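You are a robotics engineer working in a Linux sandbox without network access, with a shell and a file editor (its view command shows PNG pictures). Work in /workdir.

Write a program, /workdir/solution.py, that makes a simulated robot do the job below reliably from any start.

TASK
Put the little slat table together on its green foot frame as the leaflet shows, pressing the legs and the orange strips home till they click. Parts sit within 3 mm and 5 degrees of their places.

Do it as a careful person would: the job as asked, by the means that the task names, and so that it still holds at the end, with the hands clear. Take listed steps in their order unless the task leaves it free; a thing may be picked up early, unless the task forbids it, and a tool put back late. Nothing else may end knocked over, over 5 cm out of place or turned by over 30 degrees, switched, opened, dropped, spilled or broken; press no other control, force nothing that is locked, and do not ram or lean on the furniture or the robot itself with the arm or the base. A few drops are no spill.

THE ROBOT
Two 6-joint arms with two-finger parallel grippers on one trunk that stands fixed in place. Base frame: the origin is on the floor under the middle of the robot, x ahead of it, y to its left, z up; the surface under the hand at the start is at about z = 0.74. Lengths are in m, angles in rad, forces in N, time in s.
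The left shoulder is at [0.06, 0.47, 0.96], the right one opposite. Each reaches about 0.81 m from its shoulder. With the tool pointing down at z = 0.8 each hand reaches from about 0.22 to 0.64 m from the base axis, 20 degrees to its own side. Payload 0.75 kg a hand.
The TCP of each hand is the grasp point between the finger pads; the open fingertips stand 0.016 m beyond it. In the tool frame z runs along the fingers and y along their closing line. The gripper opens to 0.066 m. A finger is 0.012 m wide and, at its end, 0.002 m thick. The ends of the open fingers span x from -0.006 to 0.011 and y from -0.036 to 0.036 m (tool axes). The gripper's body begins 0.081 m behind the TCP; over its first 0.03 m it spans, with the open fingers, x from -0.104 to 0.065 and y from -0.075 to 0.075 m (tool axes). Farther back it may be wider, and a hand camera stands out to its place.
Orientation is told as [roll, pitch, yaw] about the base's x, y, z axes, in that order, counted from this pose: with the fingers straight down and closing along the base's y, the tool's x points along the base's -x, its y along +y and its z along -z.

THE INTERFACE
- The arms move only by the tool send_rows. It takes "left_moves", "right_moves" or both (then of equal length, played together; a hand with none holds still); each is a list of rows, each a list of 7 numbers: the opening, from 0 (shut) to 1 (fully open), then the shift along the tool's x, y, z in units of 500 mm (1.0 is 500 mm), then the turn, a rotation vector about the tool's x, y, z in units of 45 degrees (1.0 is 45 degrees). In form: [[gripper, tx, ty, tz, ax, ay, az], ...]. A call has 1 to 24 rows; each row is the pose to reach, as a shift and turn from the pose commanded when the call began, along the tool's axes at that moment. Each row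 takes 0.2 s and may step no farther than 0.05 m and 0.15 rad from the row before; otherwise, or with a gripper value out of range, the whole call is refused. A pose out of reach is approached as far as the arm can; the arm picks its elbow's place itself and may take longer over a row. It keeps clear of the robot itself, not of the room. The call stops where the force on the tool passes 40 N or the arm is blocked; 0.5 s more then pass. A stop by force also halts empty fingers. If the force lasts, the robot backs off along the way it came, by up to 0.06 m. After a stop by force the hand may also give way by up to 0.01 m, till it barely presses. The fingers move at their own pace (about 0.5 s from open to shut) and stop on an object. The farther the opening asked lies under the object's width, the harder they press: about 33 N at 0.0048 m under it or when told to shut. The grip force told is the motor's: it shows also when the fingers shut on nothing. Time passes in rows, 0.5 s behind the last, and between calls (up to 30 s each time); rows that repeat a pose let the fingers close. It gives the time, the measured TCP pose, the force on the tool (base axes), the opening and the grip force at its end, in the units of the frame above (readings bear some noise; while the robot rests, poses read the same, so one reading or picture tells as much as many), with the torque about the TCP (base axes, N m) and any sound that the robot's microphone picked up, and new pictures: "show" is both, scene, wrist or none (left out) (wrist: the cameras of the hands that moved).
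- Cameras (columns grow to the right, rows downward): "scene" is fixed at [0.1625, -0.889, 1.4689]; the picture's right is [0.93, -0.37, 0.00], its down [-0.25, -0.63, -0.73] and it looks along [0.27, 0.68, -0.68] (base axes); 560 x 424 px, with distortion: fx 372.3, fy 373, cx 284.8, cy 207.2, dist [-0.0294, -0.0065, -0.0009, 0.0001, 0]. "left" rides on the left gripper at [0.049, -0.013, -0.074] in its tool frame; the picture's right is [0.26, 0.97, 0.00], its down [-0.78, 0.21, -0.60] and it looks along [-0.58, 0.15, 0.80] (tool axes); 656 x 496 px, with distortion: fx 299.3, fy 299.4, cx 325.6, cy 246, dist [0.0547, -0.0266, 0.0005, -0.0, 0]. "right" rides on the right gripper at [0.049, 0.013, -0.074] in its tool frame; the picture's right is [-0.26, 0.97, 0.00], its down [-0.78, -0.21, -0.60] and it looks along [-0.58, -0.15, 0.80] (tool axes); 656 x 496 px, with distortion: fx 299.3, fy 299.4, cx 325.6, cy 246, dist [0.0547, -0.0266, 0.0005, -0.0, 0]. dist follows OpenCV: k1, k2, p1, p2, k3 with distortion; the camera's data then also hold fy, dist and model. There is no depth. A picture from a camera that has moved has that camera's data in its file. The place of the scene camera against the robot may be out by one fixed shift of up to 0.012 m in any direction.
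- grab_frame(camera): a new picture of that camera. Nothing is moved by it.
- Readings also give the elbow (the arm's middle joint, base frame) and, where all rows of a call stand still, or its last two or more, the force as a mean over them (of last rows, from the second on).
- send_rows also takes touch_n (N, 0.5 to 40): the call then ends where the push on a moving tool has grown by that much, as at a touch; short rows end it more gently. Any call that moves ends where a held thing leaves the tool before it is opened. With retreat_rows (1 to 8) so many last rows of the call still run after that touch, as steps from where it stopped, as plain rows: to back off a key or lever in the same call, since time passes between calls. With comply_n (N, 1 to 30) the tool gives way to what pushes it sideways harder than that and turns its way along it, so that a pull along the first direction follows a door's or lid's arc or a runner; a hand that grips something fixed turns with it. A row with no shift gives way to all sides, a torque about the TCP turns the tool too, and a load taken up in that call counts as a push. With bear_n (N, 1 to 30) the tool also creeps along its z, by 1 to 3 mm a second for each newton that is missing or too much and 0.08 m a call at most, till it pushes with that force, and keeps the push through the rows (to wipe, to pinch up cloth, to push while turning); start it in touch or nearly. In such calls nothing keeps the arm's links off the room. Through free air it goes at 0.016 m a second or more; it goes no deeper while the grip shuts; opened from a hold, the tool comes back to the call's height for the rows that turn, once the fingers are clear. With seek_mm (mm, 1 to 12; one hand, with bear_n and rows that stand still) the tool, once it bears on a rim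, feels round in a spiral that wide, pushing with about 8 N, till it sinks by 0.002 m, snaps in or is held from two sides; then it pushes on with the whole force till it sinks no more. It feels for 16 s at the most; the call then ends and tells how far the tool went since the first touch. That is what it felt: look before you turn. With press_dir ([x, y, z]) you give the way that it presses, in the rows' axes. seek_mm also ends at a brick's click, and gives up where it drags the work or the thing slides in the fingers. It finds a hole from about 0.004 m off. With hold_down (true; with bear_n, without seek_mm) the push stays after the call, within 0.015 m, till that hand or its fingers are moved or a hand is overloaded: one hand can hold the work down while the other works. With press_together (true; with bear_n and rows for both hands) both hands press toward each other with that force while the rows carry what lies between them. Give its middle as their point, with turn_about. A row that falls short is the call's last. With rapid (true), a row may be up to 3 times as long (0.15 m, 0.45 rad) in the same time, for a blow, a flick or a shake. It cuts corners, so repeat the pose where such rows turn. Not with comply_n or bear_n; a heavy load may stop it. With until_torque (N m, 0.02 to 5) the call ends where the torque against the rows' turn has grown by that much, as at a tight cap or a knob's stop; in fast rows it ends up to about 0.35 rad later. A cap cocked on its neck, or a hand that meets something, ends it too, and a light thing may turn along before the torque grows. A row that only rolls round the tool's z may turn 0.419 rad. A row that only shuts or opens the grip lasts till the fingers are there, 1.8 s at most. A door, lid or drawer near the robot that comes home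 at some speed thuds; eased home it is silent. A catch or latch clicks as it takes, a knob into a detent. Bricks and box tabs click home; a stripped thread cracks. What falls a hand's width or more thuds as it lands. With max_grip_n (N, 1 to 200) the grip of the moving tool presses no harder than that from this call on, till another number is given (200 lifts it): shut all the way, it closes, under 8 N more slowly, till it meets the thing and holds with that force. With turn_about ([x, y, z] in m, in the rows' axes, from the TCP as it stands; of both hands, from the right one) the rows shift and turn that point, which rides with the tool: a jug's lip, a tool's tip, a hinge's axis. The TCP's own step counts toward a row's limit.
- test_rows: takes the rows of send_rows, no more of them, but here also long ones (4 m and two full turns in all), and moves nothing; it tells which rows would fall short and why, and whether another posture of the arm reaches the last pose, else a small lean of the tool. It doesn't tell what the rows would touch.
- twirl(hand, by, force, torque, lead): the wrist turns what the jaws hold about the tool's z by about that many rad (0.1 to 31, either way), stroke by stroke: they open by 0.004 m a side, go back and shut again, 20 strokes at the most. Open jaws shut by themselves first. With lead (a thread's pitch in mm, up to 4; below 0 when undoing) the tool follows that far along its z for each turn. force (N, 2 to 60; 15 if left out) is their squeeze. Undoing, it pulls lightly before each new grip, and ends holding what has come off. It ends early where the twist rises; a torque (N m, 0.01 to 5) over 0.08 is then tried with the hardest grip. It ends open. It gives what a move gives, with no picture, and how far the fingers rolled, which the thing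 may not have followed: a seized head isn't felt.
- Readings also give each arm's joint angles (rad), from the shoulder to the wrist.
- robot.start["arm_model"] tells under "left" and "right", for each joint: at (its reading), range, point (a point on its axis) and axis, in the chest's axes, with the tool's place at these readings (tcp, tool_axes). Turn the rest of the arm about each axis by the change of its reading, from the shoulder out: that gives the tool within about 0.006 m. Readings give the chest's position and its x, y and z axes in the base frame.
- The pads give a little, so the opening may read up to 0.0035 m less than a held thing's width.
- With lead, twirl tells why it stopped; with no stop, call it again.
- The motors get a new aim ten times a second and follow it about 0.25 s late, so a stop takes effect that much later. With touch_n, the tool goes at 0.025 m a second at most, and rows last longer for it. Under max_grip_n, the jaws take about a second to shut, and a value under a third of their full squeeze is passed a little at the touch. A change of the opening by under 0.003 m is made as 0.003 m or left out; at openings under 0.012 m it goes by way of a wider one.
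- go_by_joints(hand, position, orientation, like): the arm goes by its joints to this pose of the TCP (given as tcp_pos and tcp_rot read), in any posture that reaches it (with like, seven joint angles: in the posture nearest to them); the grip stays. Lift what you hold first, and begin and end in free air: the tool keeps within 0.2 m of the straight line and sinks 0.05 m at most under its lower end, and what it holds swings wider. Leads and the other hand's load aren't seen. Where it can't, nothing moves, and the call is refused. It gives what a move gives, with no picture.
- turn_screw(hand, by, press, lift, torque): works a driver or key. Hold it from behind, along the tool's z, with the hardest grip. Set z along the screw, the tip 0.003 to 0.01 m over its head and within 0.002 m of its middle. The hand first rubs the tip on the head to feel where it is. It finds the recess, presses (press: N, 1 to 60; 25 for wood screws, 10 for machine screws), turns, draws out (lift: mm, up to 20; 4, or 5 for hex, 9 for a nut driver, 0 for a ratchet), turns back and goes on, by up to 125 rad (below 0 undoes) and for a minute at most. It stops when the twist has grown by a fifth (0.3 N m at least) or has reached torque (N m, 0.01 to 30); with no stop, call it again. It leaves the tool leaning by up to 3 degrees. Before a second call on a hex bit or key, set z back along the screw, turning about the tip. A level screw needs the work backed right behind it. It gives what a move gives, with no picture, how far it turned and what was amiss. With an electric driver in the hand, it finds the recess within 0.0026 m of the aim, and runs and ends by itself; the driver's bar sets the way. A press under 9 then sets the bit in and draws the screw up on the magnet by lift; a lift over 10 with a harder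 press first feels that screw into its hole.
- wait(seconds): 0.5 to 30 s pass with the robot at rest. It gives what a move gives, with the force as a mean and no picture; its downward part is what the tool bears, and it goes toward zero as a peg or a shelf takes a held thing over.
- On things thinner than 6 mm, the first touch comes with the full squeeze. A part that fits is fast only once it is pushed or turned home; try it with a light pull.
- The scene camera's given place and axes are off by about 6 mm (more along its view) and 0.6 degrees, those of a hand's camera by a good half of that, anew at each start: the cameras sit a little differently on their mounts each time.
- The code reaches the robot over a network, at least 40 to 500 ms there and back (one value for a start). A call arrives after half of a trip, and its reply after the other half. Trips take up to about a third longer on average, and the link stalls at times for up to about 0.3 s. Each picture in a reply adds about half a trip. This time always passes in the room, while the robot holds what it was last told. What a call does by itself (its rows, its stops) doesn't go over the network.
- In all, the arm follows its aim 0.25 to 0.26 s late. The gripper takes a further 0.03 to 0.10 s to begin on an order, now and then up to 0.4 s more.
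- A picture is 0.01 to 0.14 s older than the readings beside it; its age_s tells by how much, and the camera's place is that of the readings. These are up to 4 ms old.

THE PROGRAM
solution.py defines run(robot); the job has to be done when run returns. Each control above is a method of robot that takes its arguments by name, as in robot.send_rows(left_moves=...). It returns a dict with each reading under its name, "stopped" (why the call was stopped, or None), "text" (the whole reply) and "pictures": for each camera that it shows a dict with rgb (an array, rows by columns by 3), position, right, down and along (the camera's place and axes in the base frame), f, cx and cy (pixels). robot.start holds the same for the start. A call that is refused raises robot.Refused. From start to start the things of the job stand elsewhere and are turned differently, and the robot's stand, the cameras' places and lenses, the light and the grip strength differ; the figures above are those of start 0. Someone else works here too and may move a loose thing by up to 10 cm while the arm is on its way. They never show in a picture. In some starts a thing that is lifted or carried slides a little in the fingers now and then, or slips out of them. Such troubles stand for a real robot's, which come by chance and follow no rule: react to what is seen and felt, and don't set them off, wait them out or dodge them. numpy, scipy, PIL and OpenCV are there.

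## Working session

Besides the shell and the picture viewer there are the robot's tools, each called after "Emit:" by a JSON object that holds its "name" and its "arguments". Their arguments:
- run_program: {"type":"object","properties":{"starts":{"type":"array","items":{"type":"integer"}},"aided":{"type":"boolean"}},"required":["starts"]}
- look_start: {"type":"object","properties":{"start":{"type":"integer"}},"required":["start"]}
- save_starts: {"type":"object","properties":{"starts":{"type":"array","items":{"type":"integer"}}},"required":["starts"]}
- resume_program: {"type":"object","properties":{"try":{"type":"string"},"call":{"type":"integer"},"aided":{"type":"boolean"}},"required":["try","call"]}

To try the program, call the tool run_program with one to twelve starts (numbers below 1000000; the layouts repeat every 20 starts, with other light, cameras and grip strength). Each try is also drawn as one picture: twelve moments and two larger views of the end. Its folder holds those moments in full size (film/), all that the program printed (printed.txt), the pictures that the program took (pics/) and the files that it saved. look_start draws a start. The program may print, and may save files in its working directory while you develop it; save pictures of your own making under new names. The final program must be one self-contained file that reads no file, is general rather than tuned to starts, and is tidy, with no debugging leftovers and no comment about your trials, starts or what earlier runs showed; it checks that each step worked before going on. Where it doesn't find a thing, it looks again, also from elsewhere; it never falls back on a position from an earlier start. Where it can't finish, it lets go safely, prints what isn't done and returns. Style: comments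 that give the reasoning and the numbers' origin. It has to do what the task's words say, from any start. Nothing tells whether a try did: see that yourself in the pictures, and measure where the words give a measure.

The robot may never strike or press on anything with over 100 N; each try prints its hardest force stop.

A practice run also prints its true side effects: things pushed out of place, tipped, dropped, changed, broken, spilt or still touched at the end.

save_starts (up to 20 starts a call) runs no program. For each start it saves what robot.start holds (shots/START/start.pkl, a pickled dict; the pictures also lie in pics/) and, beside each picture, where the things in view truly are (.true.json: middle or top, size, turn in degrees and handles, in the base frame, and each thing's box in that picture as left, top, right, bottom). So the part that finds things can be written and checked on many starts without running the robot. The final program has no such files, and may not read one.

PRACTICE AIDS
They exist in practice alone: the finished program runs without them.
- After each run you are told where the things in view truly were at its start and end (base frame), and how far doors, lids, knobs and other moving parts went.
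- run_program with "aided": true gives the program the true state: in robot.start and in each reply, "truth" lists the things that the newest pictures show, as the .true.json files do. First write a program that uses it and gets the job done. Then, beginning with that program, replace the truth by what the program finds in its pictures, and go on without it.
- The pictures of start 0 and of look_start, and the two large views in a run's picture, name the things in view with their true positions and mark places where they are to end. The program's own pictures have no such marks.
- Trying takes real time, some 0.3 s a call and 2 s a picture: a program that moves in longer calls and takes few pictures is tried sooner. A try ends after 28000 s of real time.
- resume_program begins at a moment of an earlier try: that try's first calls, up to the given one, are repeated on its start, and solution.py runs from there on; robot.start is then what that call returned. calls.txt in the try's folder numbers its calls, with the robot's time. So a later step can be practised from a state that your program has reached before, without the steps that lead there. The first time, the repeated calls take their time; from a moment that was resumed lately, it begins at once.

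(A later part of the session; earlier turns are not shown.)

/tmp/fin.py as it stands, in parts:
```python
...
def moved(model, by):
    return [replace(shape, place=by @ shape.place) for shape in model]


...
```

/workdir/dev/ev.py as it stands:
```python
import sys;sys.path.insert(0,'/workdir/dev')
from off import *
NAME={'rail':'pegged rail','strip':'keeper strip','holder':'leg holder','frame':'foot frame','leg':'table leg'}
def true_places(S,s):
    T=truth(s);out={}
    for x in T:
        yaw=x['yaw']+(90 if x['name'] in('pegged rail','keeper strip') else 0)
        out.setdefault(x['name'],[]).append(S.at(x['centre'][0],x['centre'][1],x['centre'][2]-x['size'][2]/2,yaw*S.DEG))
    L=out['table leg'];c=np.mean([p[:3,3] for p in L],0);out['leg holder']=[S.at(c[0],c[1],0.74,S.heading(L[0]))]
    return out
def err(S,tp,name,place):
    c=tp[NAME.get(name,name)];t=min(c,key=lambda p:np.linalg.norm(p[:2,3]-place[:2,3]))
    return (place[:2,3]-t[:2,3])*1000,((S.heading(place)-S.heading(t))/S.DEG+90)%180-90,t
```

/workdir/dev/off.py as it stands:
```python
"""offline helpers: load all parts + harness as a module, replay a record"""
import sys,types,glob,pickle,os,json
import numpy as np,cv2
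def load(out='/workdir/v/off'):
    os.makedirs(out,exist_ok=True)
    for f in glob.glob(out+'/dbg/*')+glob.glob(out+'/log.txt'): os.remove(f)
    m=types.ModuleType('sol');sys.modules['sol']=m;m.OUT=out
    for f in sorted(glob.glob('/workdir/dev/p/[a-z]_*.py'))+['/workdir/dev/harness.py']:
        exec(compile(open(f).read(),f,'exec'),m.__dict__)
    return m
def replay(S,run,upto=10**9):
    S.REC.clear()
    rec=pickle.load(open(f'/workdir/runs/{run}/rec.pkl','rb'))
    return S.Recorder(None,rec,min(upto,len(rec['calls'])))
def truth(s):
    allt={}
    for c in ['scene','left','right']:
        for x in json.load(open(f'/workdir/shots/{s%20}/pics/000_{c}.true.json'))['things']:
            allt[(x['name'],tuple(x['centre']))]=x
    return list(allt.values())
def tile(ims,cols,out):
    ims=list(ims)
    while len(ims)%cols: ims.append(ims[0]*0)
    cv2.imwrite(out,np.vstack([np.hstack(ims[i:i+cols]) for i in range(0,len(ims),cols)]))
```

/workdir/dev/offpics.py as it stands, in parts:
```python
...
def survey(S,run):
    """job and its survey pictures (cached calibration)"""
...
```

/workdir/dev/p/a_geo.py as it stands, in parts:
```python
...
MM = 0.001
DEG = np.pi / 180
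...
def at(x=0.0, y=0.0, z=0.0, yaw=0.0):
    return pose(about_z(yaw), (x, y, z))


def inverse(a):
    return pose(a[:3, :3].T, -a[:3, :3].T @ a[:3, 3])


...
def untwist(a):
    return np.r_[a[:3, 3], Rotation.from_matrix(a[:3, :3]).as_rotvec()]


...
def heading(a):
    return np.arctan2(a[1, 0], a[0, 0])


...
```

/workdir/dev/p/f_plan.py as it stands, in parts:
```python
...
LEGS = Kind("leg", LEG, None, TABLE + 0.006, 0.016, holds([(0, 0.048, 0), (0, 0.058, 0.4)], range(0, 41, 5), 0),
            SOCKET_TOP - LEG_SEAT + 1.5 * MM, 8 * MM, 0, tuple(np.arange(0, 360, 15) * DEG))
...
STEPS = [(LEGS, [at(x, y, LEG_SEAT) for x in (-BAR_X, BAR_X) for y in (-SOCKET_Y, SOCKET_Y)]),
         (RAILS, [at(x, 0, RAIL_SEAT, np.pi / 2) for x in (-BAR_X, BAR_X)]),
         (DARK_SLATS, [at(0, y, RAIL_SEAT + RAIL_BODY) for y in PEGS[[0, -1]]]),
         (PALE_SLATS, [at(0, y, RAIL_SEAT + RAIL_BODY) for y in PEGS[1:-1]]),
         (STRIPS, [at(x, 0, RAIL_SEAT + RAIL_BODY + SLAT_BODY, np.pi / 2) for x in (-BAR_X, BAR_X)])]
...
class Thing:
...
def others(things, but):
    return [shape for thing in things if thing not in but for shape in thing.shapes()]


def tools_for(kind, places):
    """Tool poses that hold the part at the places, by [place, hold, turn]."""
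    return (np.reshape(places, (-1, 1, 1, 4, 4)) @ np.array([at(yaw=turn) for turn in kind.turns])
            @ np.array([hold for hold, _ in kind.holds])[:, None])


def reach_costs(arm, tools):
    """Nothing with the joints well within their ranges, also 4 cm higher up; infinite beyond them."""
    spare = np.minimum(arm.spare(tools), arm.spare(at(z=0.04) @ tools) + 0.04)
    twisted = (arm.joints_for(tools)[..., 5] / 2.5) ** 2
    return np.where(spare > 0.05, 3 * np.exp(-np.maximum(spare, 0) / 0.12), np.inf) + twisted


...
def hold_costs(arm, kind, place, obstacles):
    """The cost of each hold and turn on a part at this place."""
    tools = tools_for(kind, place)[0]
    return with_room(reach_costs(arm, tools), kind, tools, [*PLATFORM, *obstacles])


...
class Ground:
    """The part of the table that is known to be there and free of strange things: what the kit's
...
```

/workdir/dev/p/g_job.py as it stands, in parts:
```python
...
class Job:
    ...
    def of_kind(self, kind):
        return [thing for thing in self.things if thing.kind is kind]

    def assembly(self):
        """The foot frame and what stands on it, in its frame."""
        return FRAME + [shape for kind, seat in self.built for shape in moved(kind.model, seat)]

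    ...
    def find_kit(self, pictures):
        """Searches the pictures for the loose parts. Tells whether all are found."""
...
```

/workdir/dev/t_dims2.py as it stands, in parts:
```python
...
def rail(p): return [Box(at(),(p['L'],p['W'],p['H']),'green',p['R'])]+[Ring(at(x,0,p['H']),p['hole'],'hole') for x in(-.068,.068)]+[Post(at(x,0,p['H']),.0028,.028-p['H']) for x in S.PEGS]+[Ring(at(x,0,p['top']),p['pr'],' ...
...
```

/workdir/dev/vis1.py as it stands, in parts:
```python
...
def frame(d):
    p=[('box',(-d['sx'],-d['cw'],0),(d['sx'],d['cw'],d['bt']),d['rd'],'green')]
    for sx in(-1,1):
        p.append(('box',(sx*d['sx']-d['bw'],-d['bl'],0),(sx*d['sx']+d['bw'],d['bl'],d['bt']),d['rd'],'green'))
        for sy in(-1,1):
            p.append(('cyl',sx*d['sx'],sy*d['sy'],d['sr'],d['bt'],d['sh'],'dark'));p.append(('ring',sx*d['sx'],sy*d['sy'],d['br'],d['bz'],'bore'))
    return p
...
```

View /workdir/runs/034_start715/film.png

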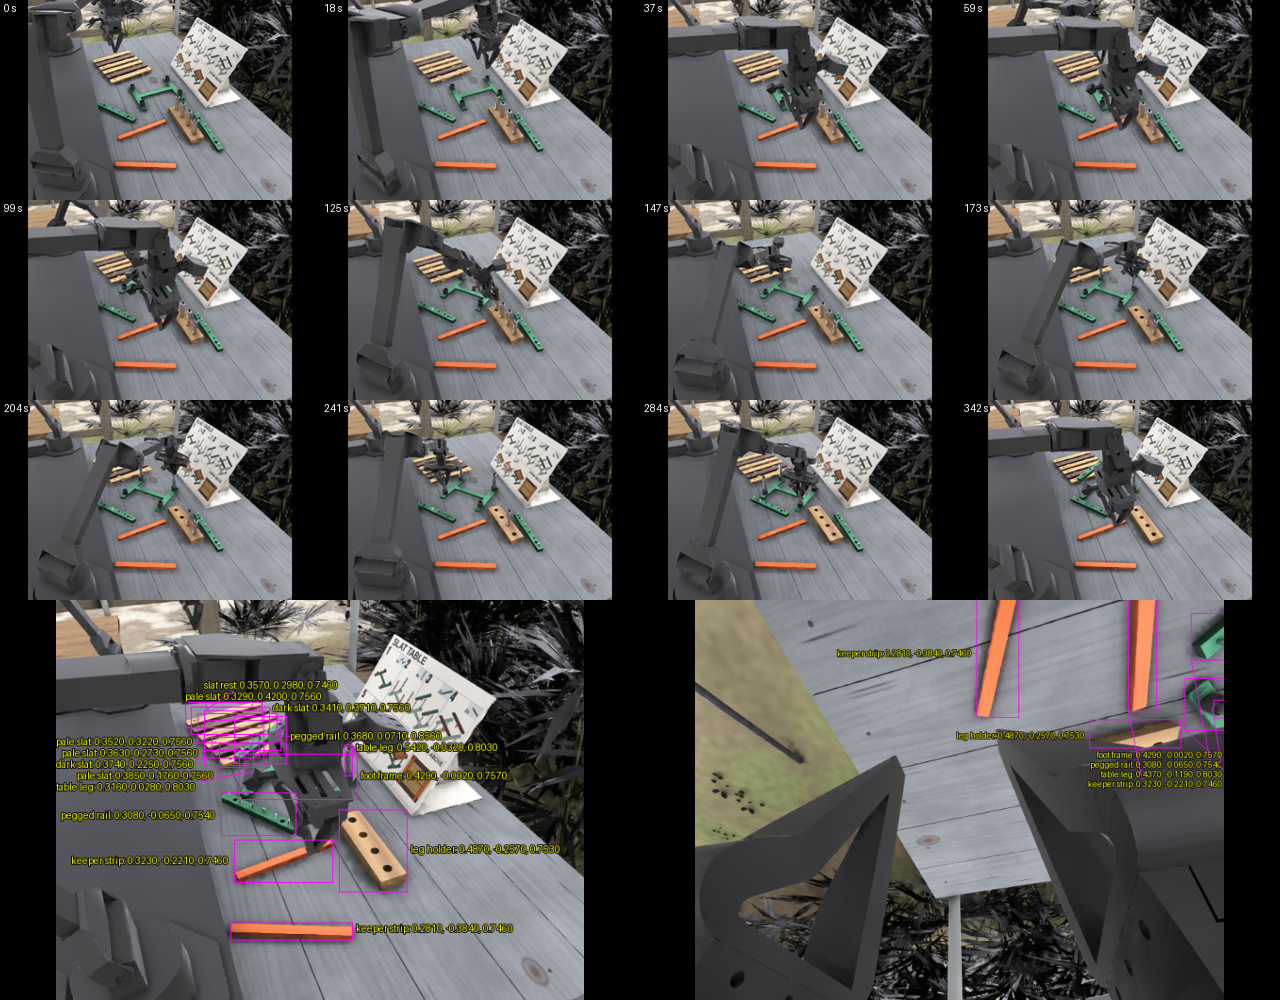

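```bash
cd /workdir; tail -25 runs/034_start715/calls.txt | cut -c1-200; ls runs/034_start715/pics | tail -12; cat dev/mk.sh dev/xa.py; cat dev/t_615.py; cat dev/offpics.py
```

```text
212 309.4 s grab_frame
213 310.8 s send_rows
214 310.8 s grab_frame
215 312.0 s send_rows
216 312.9 s send_rows
217 314.4 s send_rows
218 319.8 s send_rows
219 321.3 s send_rows
220 321.4 s grab_frame
221 323.4 s send_rows
222 323.5 s grab_frame
223 324.6 s send_rows
224 325.7 s send_rows
225 326.4 s send_rows
226 327.4 s send_rows
227 328.2 s send_rows
228 329.0 s send_rows
229 329.8 s send_rows
230 329.9 s grab_frame
231 331.3 s send_rows
232 332.5 s send_rows
233 333.5 s send_rows
234 333.6 s grab_frame
235 340.8 s send_rows
236 341.6 s send_rows
243_right.json
243_right.png
245_right.json
245_right.png
251_right.json
251_right.png
253_right.json
253_right.png
262_right.json
262_right.png
266_right.json
266_right.png
#!/bin/bash
# mk.sh experiment.py : builds solution.py from the parts, the harness and an experiment
cd /workdir; cat dev/p/[a-z]_*.py dev/harness.py $1 > solution.py; python -m py_compile solution.py
_run = run
def run(robot): dev_run(robot, _run)
import sys,time;sys.path.insert(0,'/workdir/dev')
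from offpics import *
S=load('/workdir/v/off0');np.set_printoptions(precision=1,suppress=True);at=S.at;DEG=S.DEG;MM=S.MM
S.REC.append(('grab_frame',0,0))
run='033_start615'
job,pics=survey(S,run);job.find_kit(pics)
for t in job.of_kind(S.STRIPS): print(t.place[:3,3]*1000,S.heading(t.place)/DEG)
arm=job.right;eye0=fresh(S).right.eye
th=min(job.of_kind(S.STRIPS),key=lambda t:abs(t.place[1,3]+.221))
if th.place[0,0]<0: th.place=th.place@at(yaw=np.pi)
for n,r,s in ((481,(8,24),S.LYING),(483,(4,12),1.5*S.JUST_SEEN),(485,(4,12),1.5*S.JUST_SEEN)):
    pic=picture_of(S,arm,f'/workdir/runs/{run}/pics/{n}_right.png',eye0);pic.width=.032;arm.mask(pic);arm.picture=lambda:pic
    print('pad in strip',S.carry(S.inverse(th.place)@arm.tool(pic.q),S.PAD)*1000)
    try: job.look_at(arm,th,r,s)
    except S.Trouble as e: print(e)
print(''.join(l for l in open('/workdir/v/off0/log.txt') if 'strip' in l))
print('--- margins')
_fb=S.fit_bar
def fb(picture, model, guess, sigma, reaches, screens=()):
    best=S.best_fit(picture,model,guess,sigma,reaches,screens)
    starts=[best.pose@at(x*MM) for x in range(-102,103,12) if abs(x)>12]
    F=[S.fit_model(picture,model,s,sigma,8,S.moved(screens,S.inverse(s)@guess)) for s in starts];r=max(F,key=S.Fit.evidence)
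    print('best',round(best.evidence()),best.counts()[0][:2],best.counts()[1][:2],'rival',round(r.evidence()),r.counts()[0][:2],r.counts()[1][:2],round((S.inverse(best.pose)@r.pose)[0,3]*1000))
    return best
S.fit_bar=fb
th=min(job.of_kind(S.STRIPS),key=lambda t:abs(t.place[1,3]+.221));th.place=th.place@at(.01,-.003)
for n,r,s in ((481,(8,24),S.LYING),(483,(4,12),1.5*S.JUST_SEEN),(485,(4,12),1.5*S.JUST_SEEN)):
    pic=picture_of(S,arm,f'/workdir/runs/{run}/pics/{n}_right.png',eye0);pic.width=.032;arm.mask(pic);arm.picture=lambda:pic
    job.look_at(arm,th,r,s)
held=S.inverse(arm.tool(pic.q))@at(z=.003)@th.place;th.held=S.pose(S.about_y(np.arctan2(held[0,2],held[2,2])),held[:3,3]*[1,0,1]);arm.width=.017
for n in (490,493,507):
    pic=picture_of(S,arm,f'/workdir/runs/{run}/pics/{n}_right.png',eye0);pic.width=.017;arm.mask(pic)
    job.look_in_hand(pic,th,(3,10,32))
print(''.join(l for l in open('/workdir/v/off0/log.txt') if 'in hand' in l))
"""the survey of a try, rebuilt from its saved pictures"""
from ev import *
def picture_of(S,arm,f,eye0):
    d=json.load(open(f[:-4]+'.json'));d['rgb']=np.clip(cv2.imread(f)[:,:,::-1]*float(os.environ.get('GAIN',1)),0,255)
    R=S.Rotation.from_matrix(np.array([d['right'],d['down'],d['along']]).T).as_matrix()
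    p=S.Picture(d);p.arm,p.q,p.width=arm,S.backward(arm.shoulder,S.pose(R,d['position'])@S.inverse(eye0)),0.066;p.file=f
    return arm.mask(p)
def fresh(S):
    class Rb: start=pickle.load(open('/workdir/shots/0/start.pkl','rb'))
    return S.Job(Rb())
def survey(S,run):
    """job and its survey pictures (cached calibration)"""
    job=fresh(S);eye0={a.side:a.eye for a in job.arms};cache=f'/workdir/v/survey/{run}.pkl';os.makedirs('/workdir/v/survey',exist_ok=True)
    files={s:sorted(glob.glob(f'/workdir/runs/{run}/pics/*_{s}.png'))[1:] for s in('left','right')}
    job.more=lambda side,a,b:[picture_of(S,getattr(job,side),f,eye0[side]) for f in files[side][a:b]]
    if os.path.exists(cache):
        c=pickle.load(open(cache,'rb'))
        for a in job.arms: a.eye,a.errors=c[a.side]
        job.frame.place=c['frame'];return job,[picture_of(S,getattr(job,s),f,eye0[s]) for s,f in c['files']]
    for a in job.arms:
        it=iter(files[a.side]);a.travel=lambda *x:None;a.picture=(lambda a,it:lambda:picture_of(S,a,next(it),eye0[a.side]))(a,it)
    pics=job.survey(job.right)+job.survey(job.left)
    pickle.dump({**{a.side:(a.eye,a.errors) for a in job.arms},'frame':job.frame.place,'files':[(p.arm.side,p.file) for p in pics]},open(cache,'wb'))
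    return job,pics
RUNS=sorted(os.path.basename(d) for p in ('020_*','022_*','023_*','030_*') for d in glob.glob('/workdir/runs/'+p))
```

```bash
cd /workdir; cat dev/ev.py | head -40; cat > dev/t_715.py <<'E'
import sys,time;sys.path.insert(0,'/workdir/dev')
from offpics import *
S=load('/workdir/v/off0');np.set_printoptions(precision=1,suppress=True);at=S.at;DEG=S.DEG;MM=S.MM
S.REC.append(('grab_frame',0,0))
run='034_start715'
job,pics=survey(S,run);job.find_kit(pics)
holder,=job.of_kind(S.LEG_HOLDER)
job.things+=[S.Thing(S.LEGS,holder.place@at(x,0,S.LEGS.level-S.TABLE)) for x in S.HOLDER_HOLES]
job.ground=S.Ground([job.frame,*job.things])
for t in [job.frame]+job.things: print(t.kind.name,t.place[:3,3]*1000,round(S.heading(t.place)/DEG))
pickle.dump(dict(frame=job.frame.place,things=[(t.kind.name,t.place) for t in job.things]),open('/workdir/v/s715.pkl','wb'))
job.things=[t for t in job.things if t.kind is not S.LEGS]
job.frame.place=at(.429,-.002,S.TABLE,130*DEG)
rails=job.of_kind(S.RAILS);far=max(rails,key=lambda t:t.place[0,3]);job.things.remove(far);rail,=job.of_kind(S.RAILS)
job.built=[(S.LEGS,s) for s in S.STEPS[0][1]]+[(S.RAILS,S.STEPS[1][1][1])]
print('seat',(job.frame.place@S.STEPS[1][1][1])[:3,3])
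rail.place=at(.308,-.065,S.TABLE,126*DEG)
print('rail in frame',S.untwist(S.inverse(job.frame.place)@rail.place)*1000)
for name,table in (('block',S.FINISHED),('assembly',job.assembly())):
    obs=S.others(job.things,[rail])+S.moved(table,job.frame.place)
    for arm in job.arms:
        c=S.hold_costs(arm,S.RAILS,rail.place,obs);r=S.reach_costs(arm,S.tools_for(S.RAILS,rail.place)[0])
        print(name,arm.side,np.isfinite(c).sum(),np.isfinite(r).sum(),c.min())
E
python dev/t_715.py
```

```text
import sys;sys.path.insert(0,'/workdir/dev')
from off import *
NAME={'rail':'pegged rail','strip':'keeper strip','holder':'leg holder','frame':'foot frame','leg':'table leg'}
def true_places(S,s):
    T=truth(s);out={}
    for x in T:
        yaw=x['yaw']+(90 if x['name'] in('pegged rail','keeper strip') else 0)
        out.setdefault(x['name'],[]).append(S.at(x['centre'][0],x['centre'][1],x['centre'][2]-x['size'][2]/2,yaw*S.DEG))
    L=out['table leg'];c=np.mean([p[:3,3] for p in L],0);out['leg holder']=[S.at(c[0],c[1],0.74,S.heading(L[0]))]
    return out
def err(S,tp,name,place):
    c=tp[NAME.get(name,name)];t=min(c,key=lambda p:np.linalg.norm(p[:2,3]-place[:2,3]))
    return (place[:2,3]-t[:2,3])*1000,((S.heading(place)-S.heading(t))/S.DEG+90)%180-90,t
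foot frame [464.6 -11.  740. ] 3
rail [ 564.7 -323.7  740. ] 87
rail [253.2 -83.7 740. ] 126
pale slat [339.4 418.5 752. ] 13
pale slat [372.5 271.8 752. ] 13
pale slat [361.4 320.7 752. ] 13
pale slat [394.4 174.2 752. ] 13
leg holder [ 497.9 -258.6  740. ] 91
strip [ 288.4 -386.3  740. ] 157
strip [ 330.6 -224.   740. ] 7
dark slat [383.4 222.9 752. ] 13
dark slat [350.4 369.7 752. ] 13
leg [ 499.8 -333.6  746. ] 91
leg [ 498.6 -283.6  746. ] 91
leg [ 497.3 -233.7  746. ] 91
leg [ 496.1 -183.7  746. ] 91
seat [0.4 0.1 0.8]
rail in frame [ 29.5 133.2   0.    0.    0.  -69.8]
block right 0 136 inf
block left 0 47 inf
assembly right 31 136 0.7547183373024671
assembly left 2 47 1.3436612130912637
```

```bash
cd /workdir; cat dev/p/a_geo.py dev/p/b_shapes.py | head -250
```

```text
import itertools
import re
from contextlib import suppress
from copy import copy, deepcopy
from dataclasses import dataclass, replace
from functools import partial, reduce

import cv2
import numpy as np
from scipy.spatial import ConvexHull
from scipy.spatial.transform import Rotation

MM = 0.001
DEG = np.pi / 180
AXES = np.eye(3)


class Trouble(Exception):
    """A step did not work."""


class BaseLost(Trouble):
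    """What a part is to be put on is not where it was."""


class WrongFace(Trouble):
    """A part is offered to a hand with its underside foremost."""


# ---------------------------------------------------------------- poses (4 x 4 matrices)

def pose(rotation=AXES, position=(0, 0, 0)):
    out = np.eye(4)
    out[:3, :3], out[:3, 3] = rotation, position
    return out


def about_x(angle):
    c, s = np.cos(angle), np.sin(angle)
    return np.array([[1, 0, 0], [0, c, -s], [0, s, c]])


def about_y(angle):
    c, s = np.cos(angle), np.sin(angle)
    return np.array([[c, 0, s], [0, 1, 0], [-s, 0, c]])


def about_z(angle):
    c, s = np.cos(angle), np.sin(angle)
    return np.array([[c, -s, 0], [s, c, 0], [0, 0, 1]])


def at(x=0.0, y=0.0, z=0.0, yaw=0.0):
    return pose(about_z(yaw), (x, y, z))


def inverse(a):
    return pose(a[:3, :3].T, -a[:3, :3].T @ a[:3, 3])


def carry(a, points):
    return np.asarray(points) @ a[:3, :3].T + a[:3, 3]


def twist(six):
    """The pose made of a shift and a rotation vector."""
    return pose(cv2.Rodrigues(np.array(six[3:6], float))[0], six[:3])


def untwist(a):
    return np.r_[a[:3, 3], Rotation.from_matrix(a[:3, :3]).as_rotvec()]


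def gap(a, b):
    """Shift and turn that lead from pose a to pose b, along the base's axes."""
    return untwist(pose(b[:3, :3] @ a[:3, :3].T, b[:3, 3] - a[:3, 3]))


def along_axes(a):
    """The matrix that turns a shift and turn from the base's axes into those of pose a."""
    return np.kron(np.eye(2), a[:3, :3].T)


def heading(a):
    return np.arctan2(a[1, 0], a[0, 0])


def levelled(a):
    return at(*a[:3, 3], heading(a))


def ramp(value, low, high):
    return np.clip((value - low) / (high - low), 0, 1)


# ---------------------------------------------------------------- shapes
# A model is a list of shapes. A shape tells the edges it shows to an eye, where a sight line runs
# through it, and how far points lie from it, all in its own frame. An edge is (points, direction
# along it, direction out of the shape, cue, size); the cue names what tells inside from outside.

def circle(angles):
    out = np.c_[np.cos(angles), np.sin(angles), np.zeros(len(angles))]
    return out, np.c_[-out[:, 1], out[:, 0], out[:, 2]]


@dataclass(frozen=True)
class Box:
    """Stands on its pose, centred in x and y."""
    place: np.ndarray
    size: tuple
    cue: str = ""
    rounding: float = 0.0

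    def corners(self):
        x, y, z = self.size
        return np.array([[-x / 2, -y / 2, 0], [x / 2, y / 2, z]])

    def edges(self, eye):
        ends = self.corners()
        faces = (eye < ends[0], eye > ends[1])
        for along, i, j in ((0, 1, 2), (1, 0, 2)):
            count = max(10, int(self.size[along] / (4 * MM)))
            for side, top in itertools.product((0, 1), (0, 1)):
                if not (faces[side][i] or faces[top][j]):
                    continue
                points = np.empty((count, 3))
                points[:, along] = np.linspace(ends[0, along] + 3 * MM, ends[1, along] - 3 * MM, count)
                points[:, i], points[:, j] = ends[side, i], ends[top, j]
                out = AXES[i] * (2 * side - 1) + AXES[j] * (2 * top - 1)
                if faces[side][i] and faces[top][j]:
                    # The crease between the lit top and a side: a rounded one shows at its middle.
                    yield points - 0.3 * self.rounding * out, AXES[along], out * [1, 1, -1], "crease", 3 * MM
                else:
                    graze = np.cross(AXES[along], points[0] - eye)
                    graze *= np.sign(graze @ out) / np.linalg.norm(graze)
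                    # A lower edge lies in the thing's own shadow: it is trusted only when it is
                    # seen so steeply that the side above it shrinks to a line.
                    cue = self.cue if top or abs(graze[2]) < 0.12 else "under " + self.cue
                    yield points + self.rounding * (graze - out), AXES[along], out, cue, 1.0

    def crossing(self, eye, rays):
        inset = 0.3 * MM + self.rounding / 2
        low, high = self.corners()
        a, b = (low + inset - eye) / rays, (high - inset - eye) / rays
        return np.minimum(a, b).max(1), np.maximum(a, b).min(1)

    def distance(self, points):
        low, high = self.corners()
        over = np.maximum(low - points, points - high)
        return np.linalg.norm(np.maximum(over, 0), axis=-1) + np.minimum(over.max(-1), 0)


@dataclass(frozen=True)
class Post:
    """An upright cylinder that stands on its pose. Its top may be chamfered."""
    place: np.ndarray
    radius: float
    height: float
    cue: str = ""
    chamfer: tuple = (0.0, 0.0)  # radius lost, height lost

    def edges(self, eye):
        away = np.hypot(eye[0], eye[1])
        front, half = np.arctan2(eye[1], eye[0]), np.arccos(min(1, self.radius / away))
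        shaft = self.height - self.chamfer[1]
        if away > 2 * self.radius:
            heights = np.linspace(0, shaft, 2 + max(4, int(shaft / (3 * MM))))[1:-1, None] * AXES[2]
            for out in circle(front + np.array([-half, half]))[0]:
                yield self.radius * out + heights, AXES[2], out, self.cue, self.radius / 2
        if self.cue != "metal":
            # Of a chamfered top, the rim that reaches farther from the eye makes the outline.
            steep = self.chamfer[0] * eye[2] > self.chamfer[1] * away
            radius, z = (self.radius, shaft) if steep else (self.radius - self.chamfer[0], self.height)
            out, along = circle(front + np.pi + np.linspace(-1, 1, 9))
            yield radius * out + z * AXES[2], along, out, self.cue, self.radius / 4

    def crossing(self, eye, rays):
        inset = 0.3 * MM + self.chamfer[0] / 2
        a, b = (rays[:, :2] ** 2).sum(1), rays[:, :2] @ eye[:2]
        root = np.sqrt(np.maximum(b * b - a * (eye[:2] @ eye[:2] - (self.radius - inset) ** 2), 0))
        low, high = (0.3 * MM - eye[2]) / rays[:, 2], (self.height - inset - eye[2]) / rays[:, 2]
        return (np.maximum((-b - root) / a, np.minimum(low, high)),
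                np.minimum((-b + root) / a, np.maximum(low, high)))

    def distance(self, points):
        radial = np.hypot(points[..., 0], points[..., 1]) - self.radius
        upright = np.maximum(-points[..., 2], points[..., 2] - self.height)
        return np.hypot(np.maximum(radial, 0), np.maximum(upright, 0)) + np.minimum(np.maximum(radial, upright), 0)


@dataclass(frozen=True)
class Ring:
    """A level circle: the rim of a hole, or the bright top of a peg or of a leg's shoulder."""
    place: np.ndarray
    radius: float
    cue: str

    def edges(self, eye):
        if eye[2] > 0.25 * np.linalg.norm(eye):
            out, along = circle(np.linspace(0, 2 * np.pi, 16, endpoint=False))
            yield self.radius * out, along, out, self.cue, min(self.radius, 4 * MM)


def moved(model, by):
    return [replace(shape, place=by @ shape.place) for shape in model]


def solids(model):
    return [shape for shape in model if not isinstance(shape, Ring)]


def unseen(model, eye, points):
    """Which points the model hides from the eye."""
    hidden = np.zeros(len(points), bool)
    for shape in solids(model):
        into = inverse(shape.place)
        origin = carry(into, eye)
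        enter, leave = shape.crossing(origin, carry(into, points) - origin + 1e-9)
        hidden |= (enter < leave) & (enter < 1) & (leave > 0)
    return hidden


def outline(model, eye):
    """All edge samples that face the eye, as arrays in the model's frame."""
    columns = [[], [], [], [], []]
    for shape in model:
        if shape.cue:
            turn = shape.place[:3, :3].T
            for points, along, out, cue, size in shape.edges(carry(inverse(shape.place), eye)):
                spread = np.zeros_like(points)
                items = (carry(shape.place, points), (along + spread) @ turn, (out + spread) @ turn,
                         [cue] * len(points), [size] * len(points))
                for column, item in zip(columns, items):
                    column.append(item)
    return [np.concatenate(column) for column in columns]


def clearance(points, model):
    """Least distance between the points (last but one axis) and the model."""
    return np.min([shape.distance(carry(inverse(shape.place), points)).min(-1) for shape in solids(model)], axis=0)
```

```bash
cd /workdir; cat dev/p/e_arm.py
```

```text
# ---------------------------------------------------------------- the arms
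# Link lengths and joint ranges are those of the robot's arm model; the ranges keep a little spare.

UPPER_ARM = np.array([0.05955, 0, 0.3])
FOREARM, HAND = 0.3, 0.1997
JOINT_LOW = np.array([-2.6, -1.5, 0.36, -2.6, 0.25, -2.98])
JOINT_HIGH = np.array([2.6, 1.17, 2.75, 2.6, 2.12, 2.98])
OPENING = 0.066
CRUISE = 0.94  # with the TCP this high, a carried part clears all that stands on the table by 2 cm
FINGERS_DOWN = np.diag([-1.0, 1.0, -1.0])

# Measured by moving each joint to and fro in small steps, and by pressing on the table:
PLAY = np.array([5.5, 13.5, 8, 3.5, 2.5, 6.5]) * 1e-3  # half the band in which friction holds a joint, rad
SAG = np.array([0, 18, 7, 0, 1.5, 0]) * 1e-3           # middle of that band (reading less command), rad
SCATTER = np.array([1.3, 2.5, 4.0]) * 1e-3             # how unevenly the three big joints step, rad
STIFFNESS = np.array([150, 270, 200, 40, 60, 8.0])     # N m per rad

# How well a pose is to be met (m and rad, along the goal's axes).
ROUGHLY = np.array([3 * MM, 2 * MM, 3 * MM, 0.02, 0.02, 0.015])
CLOSELY = np.array([2 * MM, 1 * MM, 0.7 * MM, 0.008, 0.006, 0.008])

# The finger's outline as the hand's camera sees it: x, y (outward from its pad) and z in the tool
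# frame, mm. Each edge is start, end and the direction out of the finger.
FINGER_EDGES = np.array([[[7.0, 0, 16.2], [0.0, 0, 16.2], [0, 0, 1]],
                         [[-2.1, 0.2, 14.4], [-16.4, 4.1, -25.4], [-1, 0, 0]],
                         [[8.7, 3.4, 14.0], [15.3, 17.0, -18.2], [1, 1, 0.5]]]) * MM
FINGER_BODIES = [np.array(corners) * MM for corners in (
    [[8.3, 0, 16.2], [8.3, 2.5, 16.2], [-1.5, 0, 16.2], [-1.5, 2.5, 16.2],
     [21, 7, -45], [21, 29, -45], [-27, 7, -55], [-27, 30, -55]],
    [[x, y, z] for x, z in ((17, -27), (26, -38), (29, -46), (29, -56), (10, -56)) for y in (5.5, 27)],
    [[x, y, z] for x in (-30, 25) for y in (6, 30) for z in (-50, -80)])]
PAD = np.array([3.4, 0, 16.2]) * MM  # middle of the fingertips' end, tool frame


def forward(shoulder, q):
    upper = about_z(q[0]) @ about_y(q[1])
    fore = upper @ about_y(q[2])
    tool = fore @ about_z(q[3]) @ about_y(q[4]) @ about_z(q[5])
    return pose(tool, shoulder + upper @ UPPER_ARM + FOREARM * fore[:, 2] + HAND * tool[:, 2])


def backward(shoulder, tools):
    """Joint angles (elbow up) for one tool pose or an array of them. Beyond reach, the elbow's
    angle runs on below its range."""
    wrist = tools[..., :3, 3] - HAND * tools[..., :3, 2] - shoulder
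    x, y, z = np.moveaxis(wrist, -1, 0)
    upper, crank = np.linalg.norm(UPPER_ARM), np.arctan2(UPPER_ARM[0], UPPER_ARM[2])
    cosine = (x * x + y * y + z * z - upper ** 2 - FOREARM ** 2) / (2 * upper * FOREARM)
    bend = np.arccos(np.clip(cosine, -1, 1))
    turn = np.arctan2(y, x)
    lean = np.arctan2(np.hypot(x, y), z) - np.arctan2(FOREARM * np.sin(bend), upper + FOREARM * np.cos(bend)) - crank
    slope = lean + bend + crank
    fore = Rotation.from_euler("ZY", np.stack([turn, slope], -1).reshape(-1, 2)).as_matrix()
    hand = np.swapaxes(fore.reshape(tools.shape[:-2] + (3, 3)), -1, -2) @ tools[..., :3, :3]
    return np.stack([turn, lean, bend + crank - np.maximum(cosine - 1, 0), np.arctan2(hand[..., 1, 2], hand[..., 0, 2]),
                     np.arccos(np.clip(hand[..., 2, 2], -1, 1)), np.arctan2(hand[..., 2, 1], -hand[..., 2, 0])], -1)


def jacobian(function, q):
    here = function(q)
    return np.stack([gap(here, function(q + 1e-6 * unit)) / 1e-6 for unit in np.eye(len(q))], 1)


def tool_at(position, yaw=0.0, tilt=0.0):
    """Fingers down and closing across the heading `yaw`, then swung forward by `tilt`."""
    return pose(about_z(yaw) @ about_y(-tilt) @ FINGERS_DOWN, position)


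def between(a, b, share):
    step = gap(a, b) * share
    return pose(twist(step)[:3, :3] @ a[:3, :3], a[:3, 3] + step[:3])


class Arm:
    """One arm with its camera. Poses given to it and by it are true ones, unless they are called aims."""

    def __init__(self, robot, side):
        self.robot, self.side = robot, side
        self.sign = 1 if side == "left" else -1
        self.shoulder = np.array([0.06, 0.47 * self.sign, 0.96])
        # What the readings get wrong: six joint zeros, a twist of the tool, the shoulder's place.
        self.errors = np.zeros(15)
        # The hand's camera in the tool frame, from the robot's data sheet till the fingers tell better.
        s = self.sign
        axes = np.array([[0.2562 * s, 0.9666, 0], [-0.7758, 0.2056 * s, -0.5966], [-0.5767, 0.1528 * s, 0.8025]])
        self.eye = pose(Rotation.from_matrix(axes.T).as_matrix(), (0.0487, -0.0128 * s, -0.0738))
        self.sag, self.band = SAG.copy(), PLAY.copy()
        self.opening, self.snapped = OPENING, False
        self.read(robot.start)
        self.aim, self.aim_known = forward(self.shoulder, self.q - self.sag), False

    # -- what the arm knows of itself

    def read(self, reply):
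        """The joint angles and the TCP are read with separate noise, so both are merged."""
        def reading(name):
            return np.array(reply[f"{self.side}_{name}"])

        self.reply = reply
        for sound in re.findall("snap|click|pop", str(reply.get("heard"))):
            self.snapped = sound != "pop"  # a catch pops when it lets go again
        q = reading("joint angles")[[0, 1, 3, 4, 5, 6]] * [-self.sign, 1, 1, -self.sign, 1, -self.sign]
        tcp = pose(Rotation.from_euler("xyz", reading("tcp_rot")).as_matrix() @ FINGERS_DOWN, reading("tcp_pos"))
        weights = np.array([3.5] * 3 + [1] * 3)  # noise: 0.16 mm and 0.55 mrad, against 0.55 mrad a joint
        slopes = jacobian(lambda a: forward(self.shoulder, a), q) * weights[:, None]
        miss = gap(forward(self.shoulder, q), tcp) * weights
        self.q = q + np.linalg.solve(slopes.T @ slopes + np.eye(6), slopes.T @ miss)
        self.width = float(reading("gripper_width"))
        self.force = np.array(reply.get(f"{self.side}_mean force", reading("ft_force")))

    def tool(self, q=None, errors=None):
        q, errors = self.q if q is None else q, self.errors if errors is None else errors
        return forward(self.shoulder + errors[12:], q + errors[:6]) @ twist(errors[6:12])

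    def joints_for(self, tools):
        return backward(self.shoulder + self.errors[12:], tools @ inverse(twist(self.errors[6:12]))) - self.errors[:6]

    def spare(self, tools):
        """How far, in rad, the tightest joint is from the end of its range."""
        q = self.joints_for(tools)
        return np.minimum(q - JOINT_LOW, JOINT_HIGH - q).min(-1)

    # -- seeing

    def picture(self):
        reply = self.robot.grab_frame(camera=self.side)
        self.read({**self.reply, "heard": None, **reply})
        picture = Picture(reply["pictures"][self.side])
        picture.arm, picture.q, picture.width = self, self.q, self.width
        return self.mask(picture)

    def mask(self, picture):
        picture.covered[:] = 0
        for body, side in itertools.product(FINGER_BODIES, (-1, 1)):
            picture.cover(carry(inverse(self.eye), (body + [0, picture.width / 2, 0]) * [1, side, 1]))
        return picture

    def camera(self, picture):
        return self.tool(picture.q) @ self.eye

    def viewpoint(self, point, yaw, tilt, distance, ahead=20 * DEG):
        """The tool pose that shows the point `ahead` of the fingers' direction. Up to about
        24 degrees the picture is free of the fingers."""
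        seen = self.eye[:3, 3] * [1, 0, 1] + distance * np.array([-np.sin(ahead), 0, np.cos(ahead)])
        return tool_at(point, yaw, tilt) @ at(*-seen)

    def bearing(self, point):
        return np.arctan2(point[1] - self.shoulder[1], point[0] - self.shoulder[0])

    def find_eye(self, pictures):
        """The camera sits some millimetres off its stated place; the fingers' outline shows where.
        Tells whether it did."""
        columns = [[], [], []]
        for (start, end, out), side in itertools.product(FINGER_EDGES, (-1, 1)):
            points = np.linspace(start, end, 10 if start[2] == end[2] else 30) + [0, pictures[0].width / 2, 0]
            for column, item in zip(columns, (points, (end - start) * 20, out / MM)):
                column.append(np.broadcast_to(item, points.shape) * [1, side, 1])
        edges = [np.vstack(column) for column in columns]
        edges += [np.full(len(edges[0]), "finger"), np.ones(len(edges[0]))]
        # Only the fingers are dark in all pictures, so the brightest of each pixel shows them clean.
        merged = copy(pictures[0])
        merged.rgb, merged.covered = np.max([picture.rgb for picture in pictures], axis=0), 0 * merged.covered
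        fit = max((fit_edges(merged, lambda eye: edges, inverse(self.eye), [4 * MM] * 3 + [0.006] * 3, reach)
                   for reach in (40, 64)), key=Fit.share)
        if fit.share() < 0.8:
            return False
        self.eye = inverse(fit.pose)
        for picture in pictures:
            self.mask(picture)
        return True

    # -- moving

    def call(self, control, **arguments):
        try:
            self.read(getattr(self.robot, control)(**arguments))
        except self.robot.Refused as refusal:
            raise Trouble(f"the robot refused a move: {refusal}") from refusal

    def play(self, aims):
        """Sends aims as rows. Returns why the robot stopped, if it did."""
        for first in range(0, len(aims), 24):
            batch = aims[first:first + 24]
            scale = np.array([0.5] * 3 + [np.pi / 4] * 3)
            rows = [[self.opening / OPENING, *map(float, untwist(inverse(self.aim) @ aim) / scale)] for aim in batch]
            self.call("send_rows", **{f"{self.side}_moves": rows}, show="none")
            self.aim = batch[-1]
            if self.reply["stopped"] or "out of reach" in self.reply["text"]:
                # The robot has put its aim about where the tool is, without telling exactly where.
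                self.aim, self.aim_known = forward(self.shoulder, self.q), False
                return self.reply["stopped"] or "out of reach"
        return None

    def learn_aim(self):
        """Makes the robot's aim known again by giving it outright. Only for free air."""
        turn = Rotation.from_matrix(self.aim[:3, :3] @ FINGERS_DOWN).as_euler("xyz")
        self.call("go_by_joints", hand=self.side, position=self.aim[:3, 3].tolist(), orientation=turn.tolist(),
                  like=list(self.reply[f"{self.side}_joint angles"]))
        self.aim_known = not self.reply["stopped"]

    def command(self, goals, pace):
        """Goes through joint commands in rows of at most `pace` m and 0.13 rad."""
        previous, aims = backward(self.shoulder, self.aim), []
        for goal in goals:
            fine = [forward(self.shoulder, q) for q in np.linspace(previous, goal, 9)]
            size = np.array([untwist(inverse(a) @ b) for a, b in zip(fine, fine[1:])]) * 8
            count = int(np.ceil(max(np.linalg.norm(size[:, :3], axis=1).max() / pace,
                                    np.linalg.norm(size[:, 3:], axis=1).max() / 0.13, 1)))
            aims += [forward(self.shoulder, q) for q in np.linspace(previous, goal, count + 1)[1:]]
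            previous = goal
        return self.play(aims)

    def drive(self, waypoints, pace=0.03, free=True):
        """Goes through joint angles, as they will read. Each command leads by the band of friction on
        the side toward which the joint moves. A move through free air teaches band and sag."""
        ways = np.tanh(np.diff([self.q, *waypoints], axis=0) / 0.0015)
        stop = self.command(waypoints - self.sag + self.band * ways, pace)
        log("  drive", self.side, len(waypoints), self.q, (self.q - backward(self.shoulder, self.aim)) * 1000, ways[-1], fine=2)
        if stop:
            raise Trouble(f"the {self.side} arm stopped: {stop}")
        if free:
            error = np.clip(self.q - waypoints[-1], -0.012, 0.012) * np.abs(ways[-1]) * [1, 1, 1, 0.5, 0.5, 0.7]
            self.sag += 0.35 * error
            self.band = np.clip(self.band - 0.2 * error * ways[-1], 0.4 * PLAY, 2 * PLAY)

    def press(self, point, forces):
        """Presses straight down at a point of the tool's frame, harder and harder till something
        snaps. Aiming deeper would not do: the soft joints would push as much sideways. So each
        joint's command leads by just the torque that the force takes of it."""
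        start = self.q
        leads = -jacobian(lambda q: self.tool(q) @ at(*point), start)[2] / STIFFNESS
        for force in forces:
            if self.force[2] > 34:  # at 40 N the robot would stop
                break
            caught = self.snapped  # after the snap, one more push seats the part fully
            stop = self.command([start - self.sag + force * leads + self.band * np.tanh(force * leads / 0.01)], 0.012)
            log("push", force, gap(self.tool(start), self.tool())[:3] * 1000, self.force)
            if stop or caught:
                break
        self.drive([self.q], 0.003, free=False)

    def line(self, start, goal, pace=0.03):
        size = gap(start, goal)
        count = int(np.ceil(max(np.linalg.norm(size[:3]) / (0.95 * pace), np.linalg.norm(size[3:]) / 0.12, 1)))
        tools = np.array([between(start, goal, k / count) for k in range(1, count + 1)])
        # High up and far out the arm cannot hold the tool upright: it is drawn in toward the shoulder.
        for tool in tools:
            inward = (self.shoulder - tool[:3, 3]) * [1, 1, 0]
            for _ in range(40):
                if self.joints_for(tool)[2] > JOINT_LOW[2] - 0.02:
                    break
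                tool[:3, 3] += 2 * MM * inward / np.linalg.norm(inward)
        return list(self.joints_for(tools))

    def glide(self, *goals, pace=0.03, free=True):
        """Straight lines through the goals."""
        stations = [self.tool(), *goals]
        self.drive([q for a, b in zip(stations, goals) for q in self.line(a, b, pace)], pace, free)

    def travel(self, goal, held=None):
        """Up to cruising height, across by the joints, and down to the goal. What is held stays level."""
        def raised(tool):
            return at(z=max(0, CRUISE - tool[2, 3])) @ tool

        if not self.aim_known:
            self.glide(raised(self.tool()))
            self.learn_aim()
        up = self.line(self.tool(), raised(self.tool()))
        down = self.line(goal, raised(goal))[::-1] + [self.joints_for(goal)]
        across = []
        for q in np.linspace(up[-1], down[0], 2 + int(np.abs(down[0] - up[-1]).max() / 0.3))[1:-1]:
            middle = self.tool(q)
            if held is not None and self.joints_for(levelled(middle @ held) @ inverse(held))[4] < JOINT_HIGH[4]:
                middle = levelled(middle @ held) @ inverse(held)
            across.append(self.line(middle, raised(middle))[-1])
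        self.drive(up + across + down)

    def grip(self, opening):
        self.opening = float(np.clip(opening, 0, OPENING))
        self.play([self.aim])

    def holds(self, width):
        """The pads give, so the opening reads about 1 mm under the width."""
        return abs(self.width - width + 1 * MM) < 3 * MM

    def miss(self, goal, held=np.eye(4)):
        """How far the goal lies from the frame `held` (given in the tool's), along the goal's axes."""
        return along_axes(goal) @ gap(self.tool() @ held, goal)

    def nudge(self, goal, held, tolerance, free=True):
        """One small step toward the goal. The big joints step unevenly, so each is left held by its
        friction unless moving it promises to do better than the wrist alone can."""
        slopes = along_axes(goal) @ jacobian(lambda q: self.tool(q) @ held, self.q) / tolerance[:, None]
        miss = self.miss(goal, held) / tolerance
        choices = []
        for big in itertools.product((False, True), repeat=3):
            moving = np.array(big + (True,) * 3)
            step = np.zeros(6)
            step[moving] = np.linalg.lstsq(slopes[:, moving], miss, rcond=None)[0]
            spread = ((slopes[:, :3] * SCATTER * big) ** 2).sum()
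            choices.append((((miss - slopes @ step) ** 2).sum() + spread, moving, step))
        _, moving, step = min(choices, key=lambda choice: choice[0])
        wanted = self.q + step / max(1, np.abs(step).max() / 0.08)
        self.drive([wanted], 0.01, free)
        log("  nudge", moving[:3] * 1, "step", step * 1000, "err", (self.q - wanted) * 1000, "miss", self.miss(goal, held) * 1000, fine=1)

    def settle(self, goal, tolerance, held=np.eye(4), tries=8):
        """Nudges, in free air, till the miss is within the tolerance (m and rad, along the goal's axes)."""
        if self.spare(goal @ inverse(held)) < -0.02:
            raise Trouble(f"the {self.side} arm does not reach that far")
        for _ in range(tries):
            if (np.abs(self.miss(goal, held)) < tolerance).all():
                return
            self.nudge(goal, held, tolerance)
            if self.force[2] > 20:  # friction alone shows as up to 15 N
                raise Trouble(f"the {self.side} hand has met something")


def calibrate(arms, sightings):
    """Adjusts the arms' errors and the things' places to sightings (arm, picture, fit, thing).
    The things lie level at known heights."""
    pictures = list(dict.fromkeys(picture for _, picture, _, _ in sightings))
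    things = list(dict.fromkeys(thing for *_, thing in sightings))
    # Unknowns and their spreads. Joint zeros are off by a few degrees, the tool and the shoulder by
    # millimetres, each picture has a small error of its own, and a thing may be anywhere.
    of_arm = [0.015] * 3 + [0.04] * 3 + [1.5 * MM] * 3 + [0.004] * 3 + [8 * MM, 3 * MM, 2 * MM]
    spreads = [(arm, of_arm) for arm in arms]
    spreads += [(picture, [0.3 * MM] * 3 + [0.002] * 3) for picture in pictures]
    spreads += [(thing, [1.0] * 3) for thing in things]
    ends = np.cumsum([len(spread) for _, spread in spreads])
    columns = {key: slice(end - len(spread), end) for (key, spread), end in zip(spreads, ends)}
    prior = np.concatenate([spread for _, spread in spreads]) ** -2
    floor = np.diag([0.3 * MM, 0.3 * MM, 1 * MM, 0.02, 0.006, 0.002]) ** 2  # what the models' errors leave of a fit

    slopes, roots = np.zeros((len(sightings), 6, ends[-1])), []
    for slope, (arm, picture, fit, thing) in zip(slopes, sightings):
        by_errors = jacobian(lambda errors: arm.tool(picture.q, errors) @ arm.eye @ fit.pose, arm.errors)
        slope[:, columns[arm]] = along_axes(thing.place) @ by_errors
        slope[:, columns[picture]] = slope[:, columns[arm]][:, 6:12]
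        slope[:, columns[thing]] = -np.eye(6)[:, [0, 1, 5]]
        roots.append(np.linalg.cholesky(np.linalg.inv(np.linalg.inv(fit.information + np.eye(6)) + floor)).T)
    slopes, trust = roots @ slopes, np.ones(len(sightings))
    for _ in range(6):
        misses = np.array([root @ untwist(inverse(thing.place) @ arm.camera(picture) @ fit.pose)
                           for root, (arm, picture, fit, thing) in zip(roots, sightings)])
        weighted, pull = (slopes * trust[:, None, None]).reshape(-1, ends[-1]), np.zeros(ends[-1])
        pull[:15 * len(arms)] = np.concatenate([arm.errors for arm in arms])
        step = -np.linalg.solve(weighted.T @ slopes.reshape(-1, ends[-1]) + np.diag(prior),
                                weighted.T @ misses.ravel() + prior * pull)
        for arm in arms:
            arm.errors = arm.errors + step[columns[arm]]
        for thing in things:
            x, y, yaw = step[columns[thing]]
            thing.place = thing.place @ at(x, y, 0, yaw)
        off = np.linalg.norm(misses + slopes @ step, axis=1)
        trust = 1 / (1 + (off / 3) ** 2)  # a sighting over three standard deviations off counts little
```

```bash
cd /workdir; cat dev/off.py | head -60; cat dev/t_plan.py; cat dev/plan.sh; nproc; free -g | head -2; grep -n "def footprint" -A8 dev/p/*.py; cat dev/ed.py
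```

```text
"""offline helpers: load all parts + harness as a module, replay a record"""
import sys,types,glob,pickle,os,json
import numpy as np,cv2
def load(out='/workdir/v/off'):
    os.makedirs(out,exist_ok=True)
    for f in glob.glob(out+'/dbg/*')+glob.glob(out+'/log.txt'): os.remove(f)
    m=types.ModuleType('sol');sys.modules['sol']=m;m.OUT=out
    for f in sorted(glob.glob('/workdir/dev/p/[a-z]_*.py'))+['/workdir/dev/harness.py']:
        exec(compile(open(f).read(),f,'exec'),m.__dict__)
    return m
def replay(S,run,upto=10**9):
    S.REC.clear()
    rec=pickle.load(open(f'/workdir/runs/{run}/rec.pkl','rb'))
    return S.Recorder(None,rec,min(upto,len(rec['calls'])))
def truth(s):
    allt={}
    for c in ['scene','left','right']:
        for x in json.load(open(f'/workdir/shots/{s%20}/pics/000_{c}.true.json'))['things']:
            allt[(x['name'],tuple(x['centre']))]=x
    return list(allt.values())
def tile(ims,cols,out):
    ims=list(ims)
    while len(ims)%cols: ims.append(ims[0]*0)
    cv2.imwrite(out,np.vstack([np.hstack(ims[i:i+cols]) for i in range(0,len(ims),cols)]))
import sys,time;sys.path.insert(0,'/workdir/dev')
from ev import *
S=load('/workdir/v/off'+sys.argv[1]);r=replay(S,'011_start100');DEG=S.DEG;at=S.at
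K={'pegged rail':S.RAILS,'keeper strip':S.STRIPS,'pale slat':S.PALE_SLATS,'dark slat':S.DARK_SLATS,'table leg':S.LEGS,'leg holder':S.LEG_HOLDER}
S.log=lambda *a,**k:None
for s in range(int(sys.argv[1]),20,2):
    job=S.Job(r)
    tp=true_places(S,s);job.things=things=[S.Thing(K[n],p) for n in K for p in tp[n]];job.frame=frame=S.Thing(S.FOOT,tp['foot frame'][0]);t=time.time();job.ground=S.Ground([frame,*things])
    msg=[];costs=[]
    def shift(thing,choose):
        p=choose();w=job.choose_hold([thing],p);msg.append(f'{thing.kind.name}->{p[:2,3]*1000} {w and w[0].side[0]}');thing.place=p
    job.shift=shift
    def mount(kind,seat):
        S.log=lambda *a,**k:costs.append(f'{a[2]}{a[3][0] if len(a)>3 else ""}') if a[0]=='HOLD' else None
        w=job.choose_hold(job.of_kind(kind),frame.place@seat,kind is not S.LEGS)
        if w is None: msg.append('NO HOLD '+kind.name);job.things.remove(job.of_kind(kind)[0])
        else: job.things.remove(w[1]);job.at_work=[w[0]]
        job.built.append((kind,seat));S.log=lambda *a,**k:None
    job.mount=mount;S.checkpoint=lambda j:None
    try: job.make_room();job.build()
    except S.Trouble as e: msg.append(str(e))
    print(s,round(S.heading(frame.place)/DEG),msg,' '.join(costs),'%.0fs'%(time.time()-t),flush=True)
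cd /workdir; rm -f /tmp/pl*.png; (OMP_NUM_THREADS=1 timeout 500 python dev/t_plan.py 0 > /tmp/o0 2>&1 &  OMP_NUM_THREADS=1 timeout 500 python dev/t_plan.py 1 > /tmp/o1 2>&1; wait); if grep -q Traceback /tmp/o0; then tail -5 /tmp/o0; else cat /tmp/o0 /tmp/o1 | sort -n; fi
python -c "
import sys;sys.path.insert(0,'dev');from off import *
tile([cv2.resize(cv2.imread(f),None,fx=.6,fy=.6,interpolation=cv2.INTER_AREA) for f in sorted(glob.glob('/tmp/pl*.png'))],4,'v/t.png')"
2
               total        used        free      shared  buff/cache   available
Mem:               3           0           3           0           0           3
dev/p/c_vision.py:282:def footprint(model):
dev/p/c_vision.py-283-    """The model's boxes, drawn out far up and down."""
dev/p/c_vision.py-284-    return [Box(at(z=-2 - box.place[2, 3]) @ levelled(box.place), (*box.size[:2], 4.0))
dev/p/c_vision.py-285-            for box in model if isinstance(box, Box)]
dev/p/c_vision.py-286-
dev/p/c_vision.py-287-
def sub(f,a,b,n=1):
    f='/workdir/dev/p/'+{'a':'a_geo','b':'b_shapes','c':'c_vision','d':'d_parts','e':'e_arm','f':'f_plan','g':'g_job','h':'h_run'}.get(f,f)+'.py'
    s=open(f).read(); assert s.count(a)==n,(f,a,s.count(a)); open(f,'w').write(s.replace(a,b))
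```

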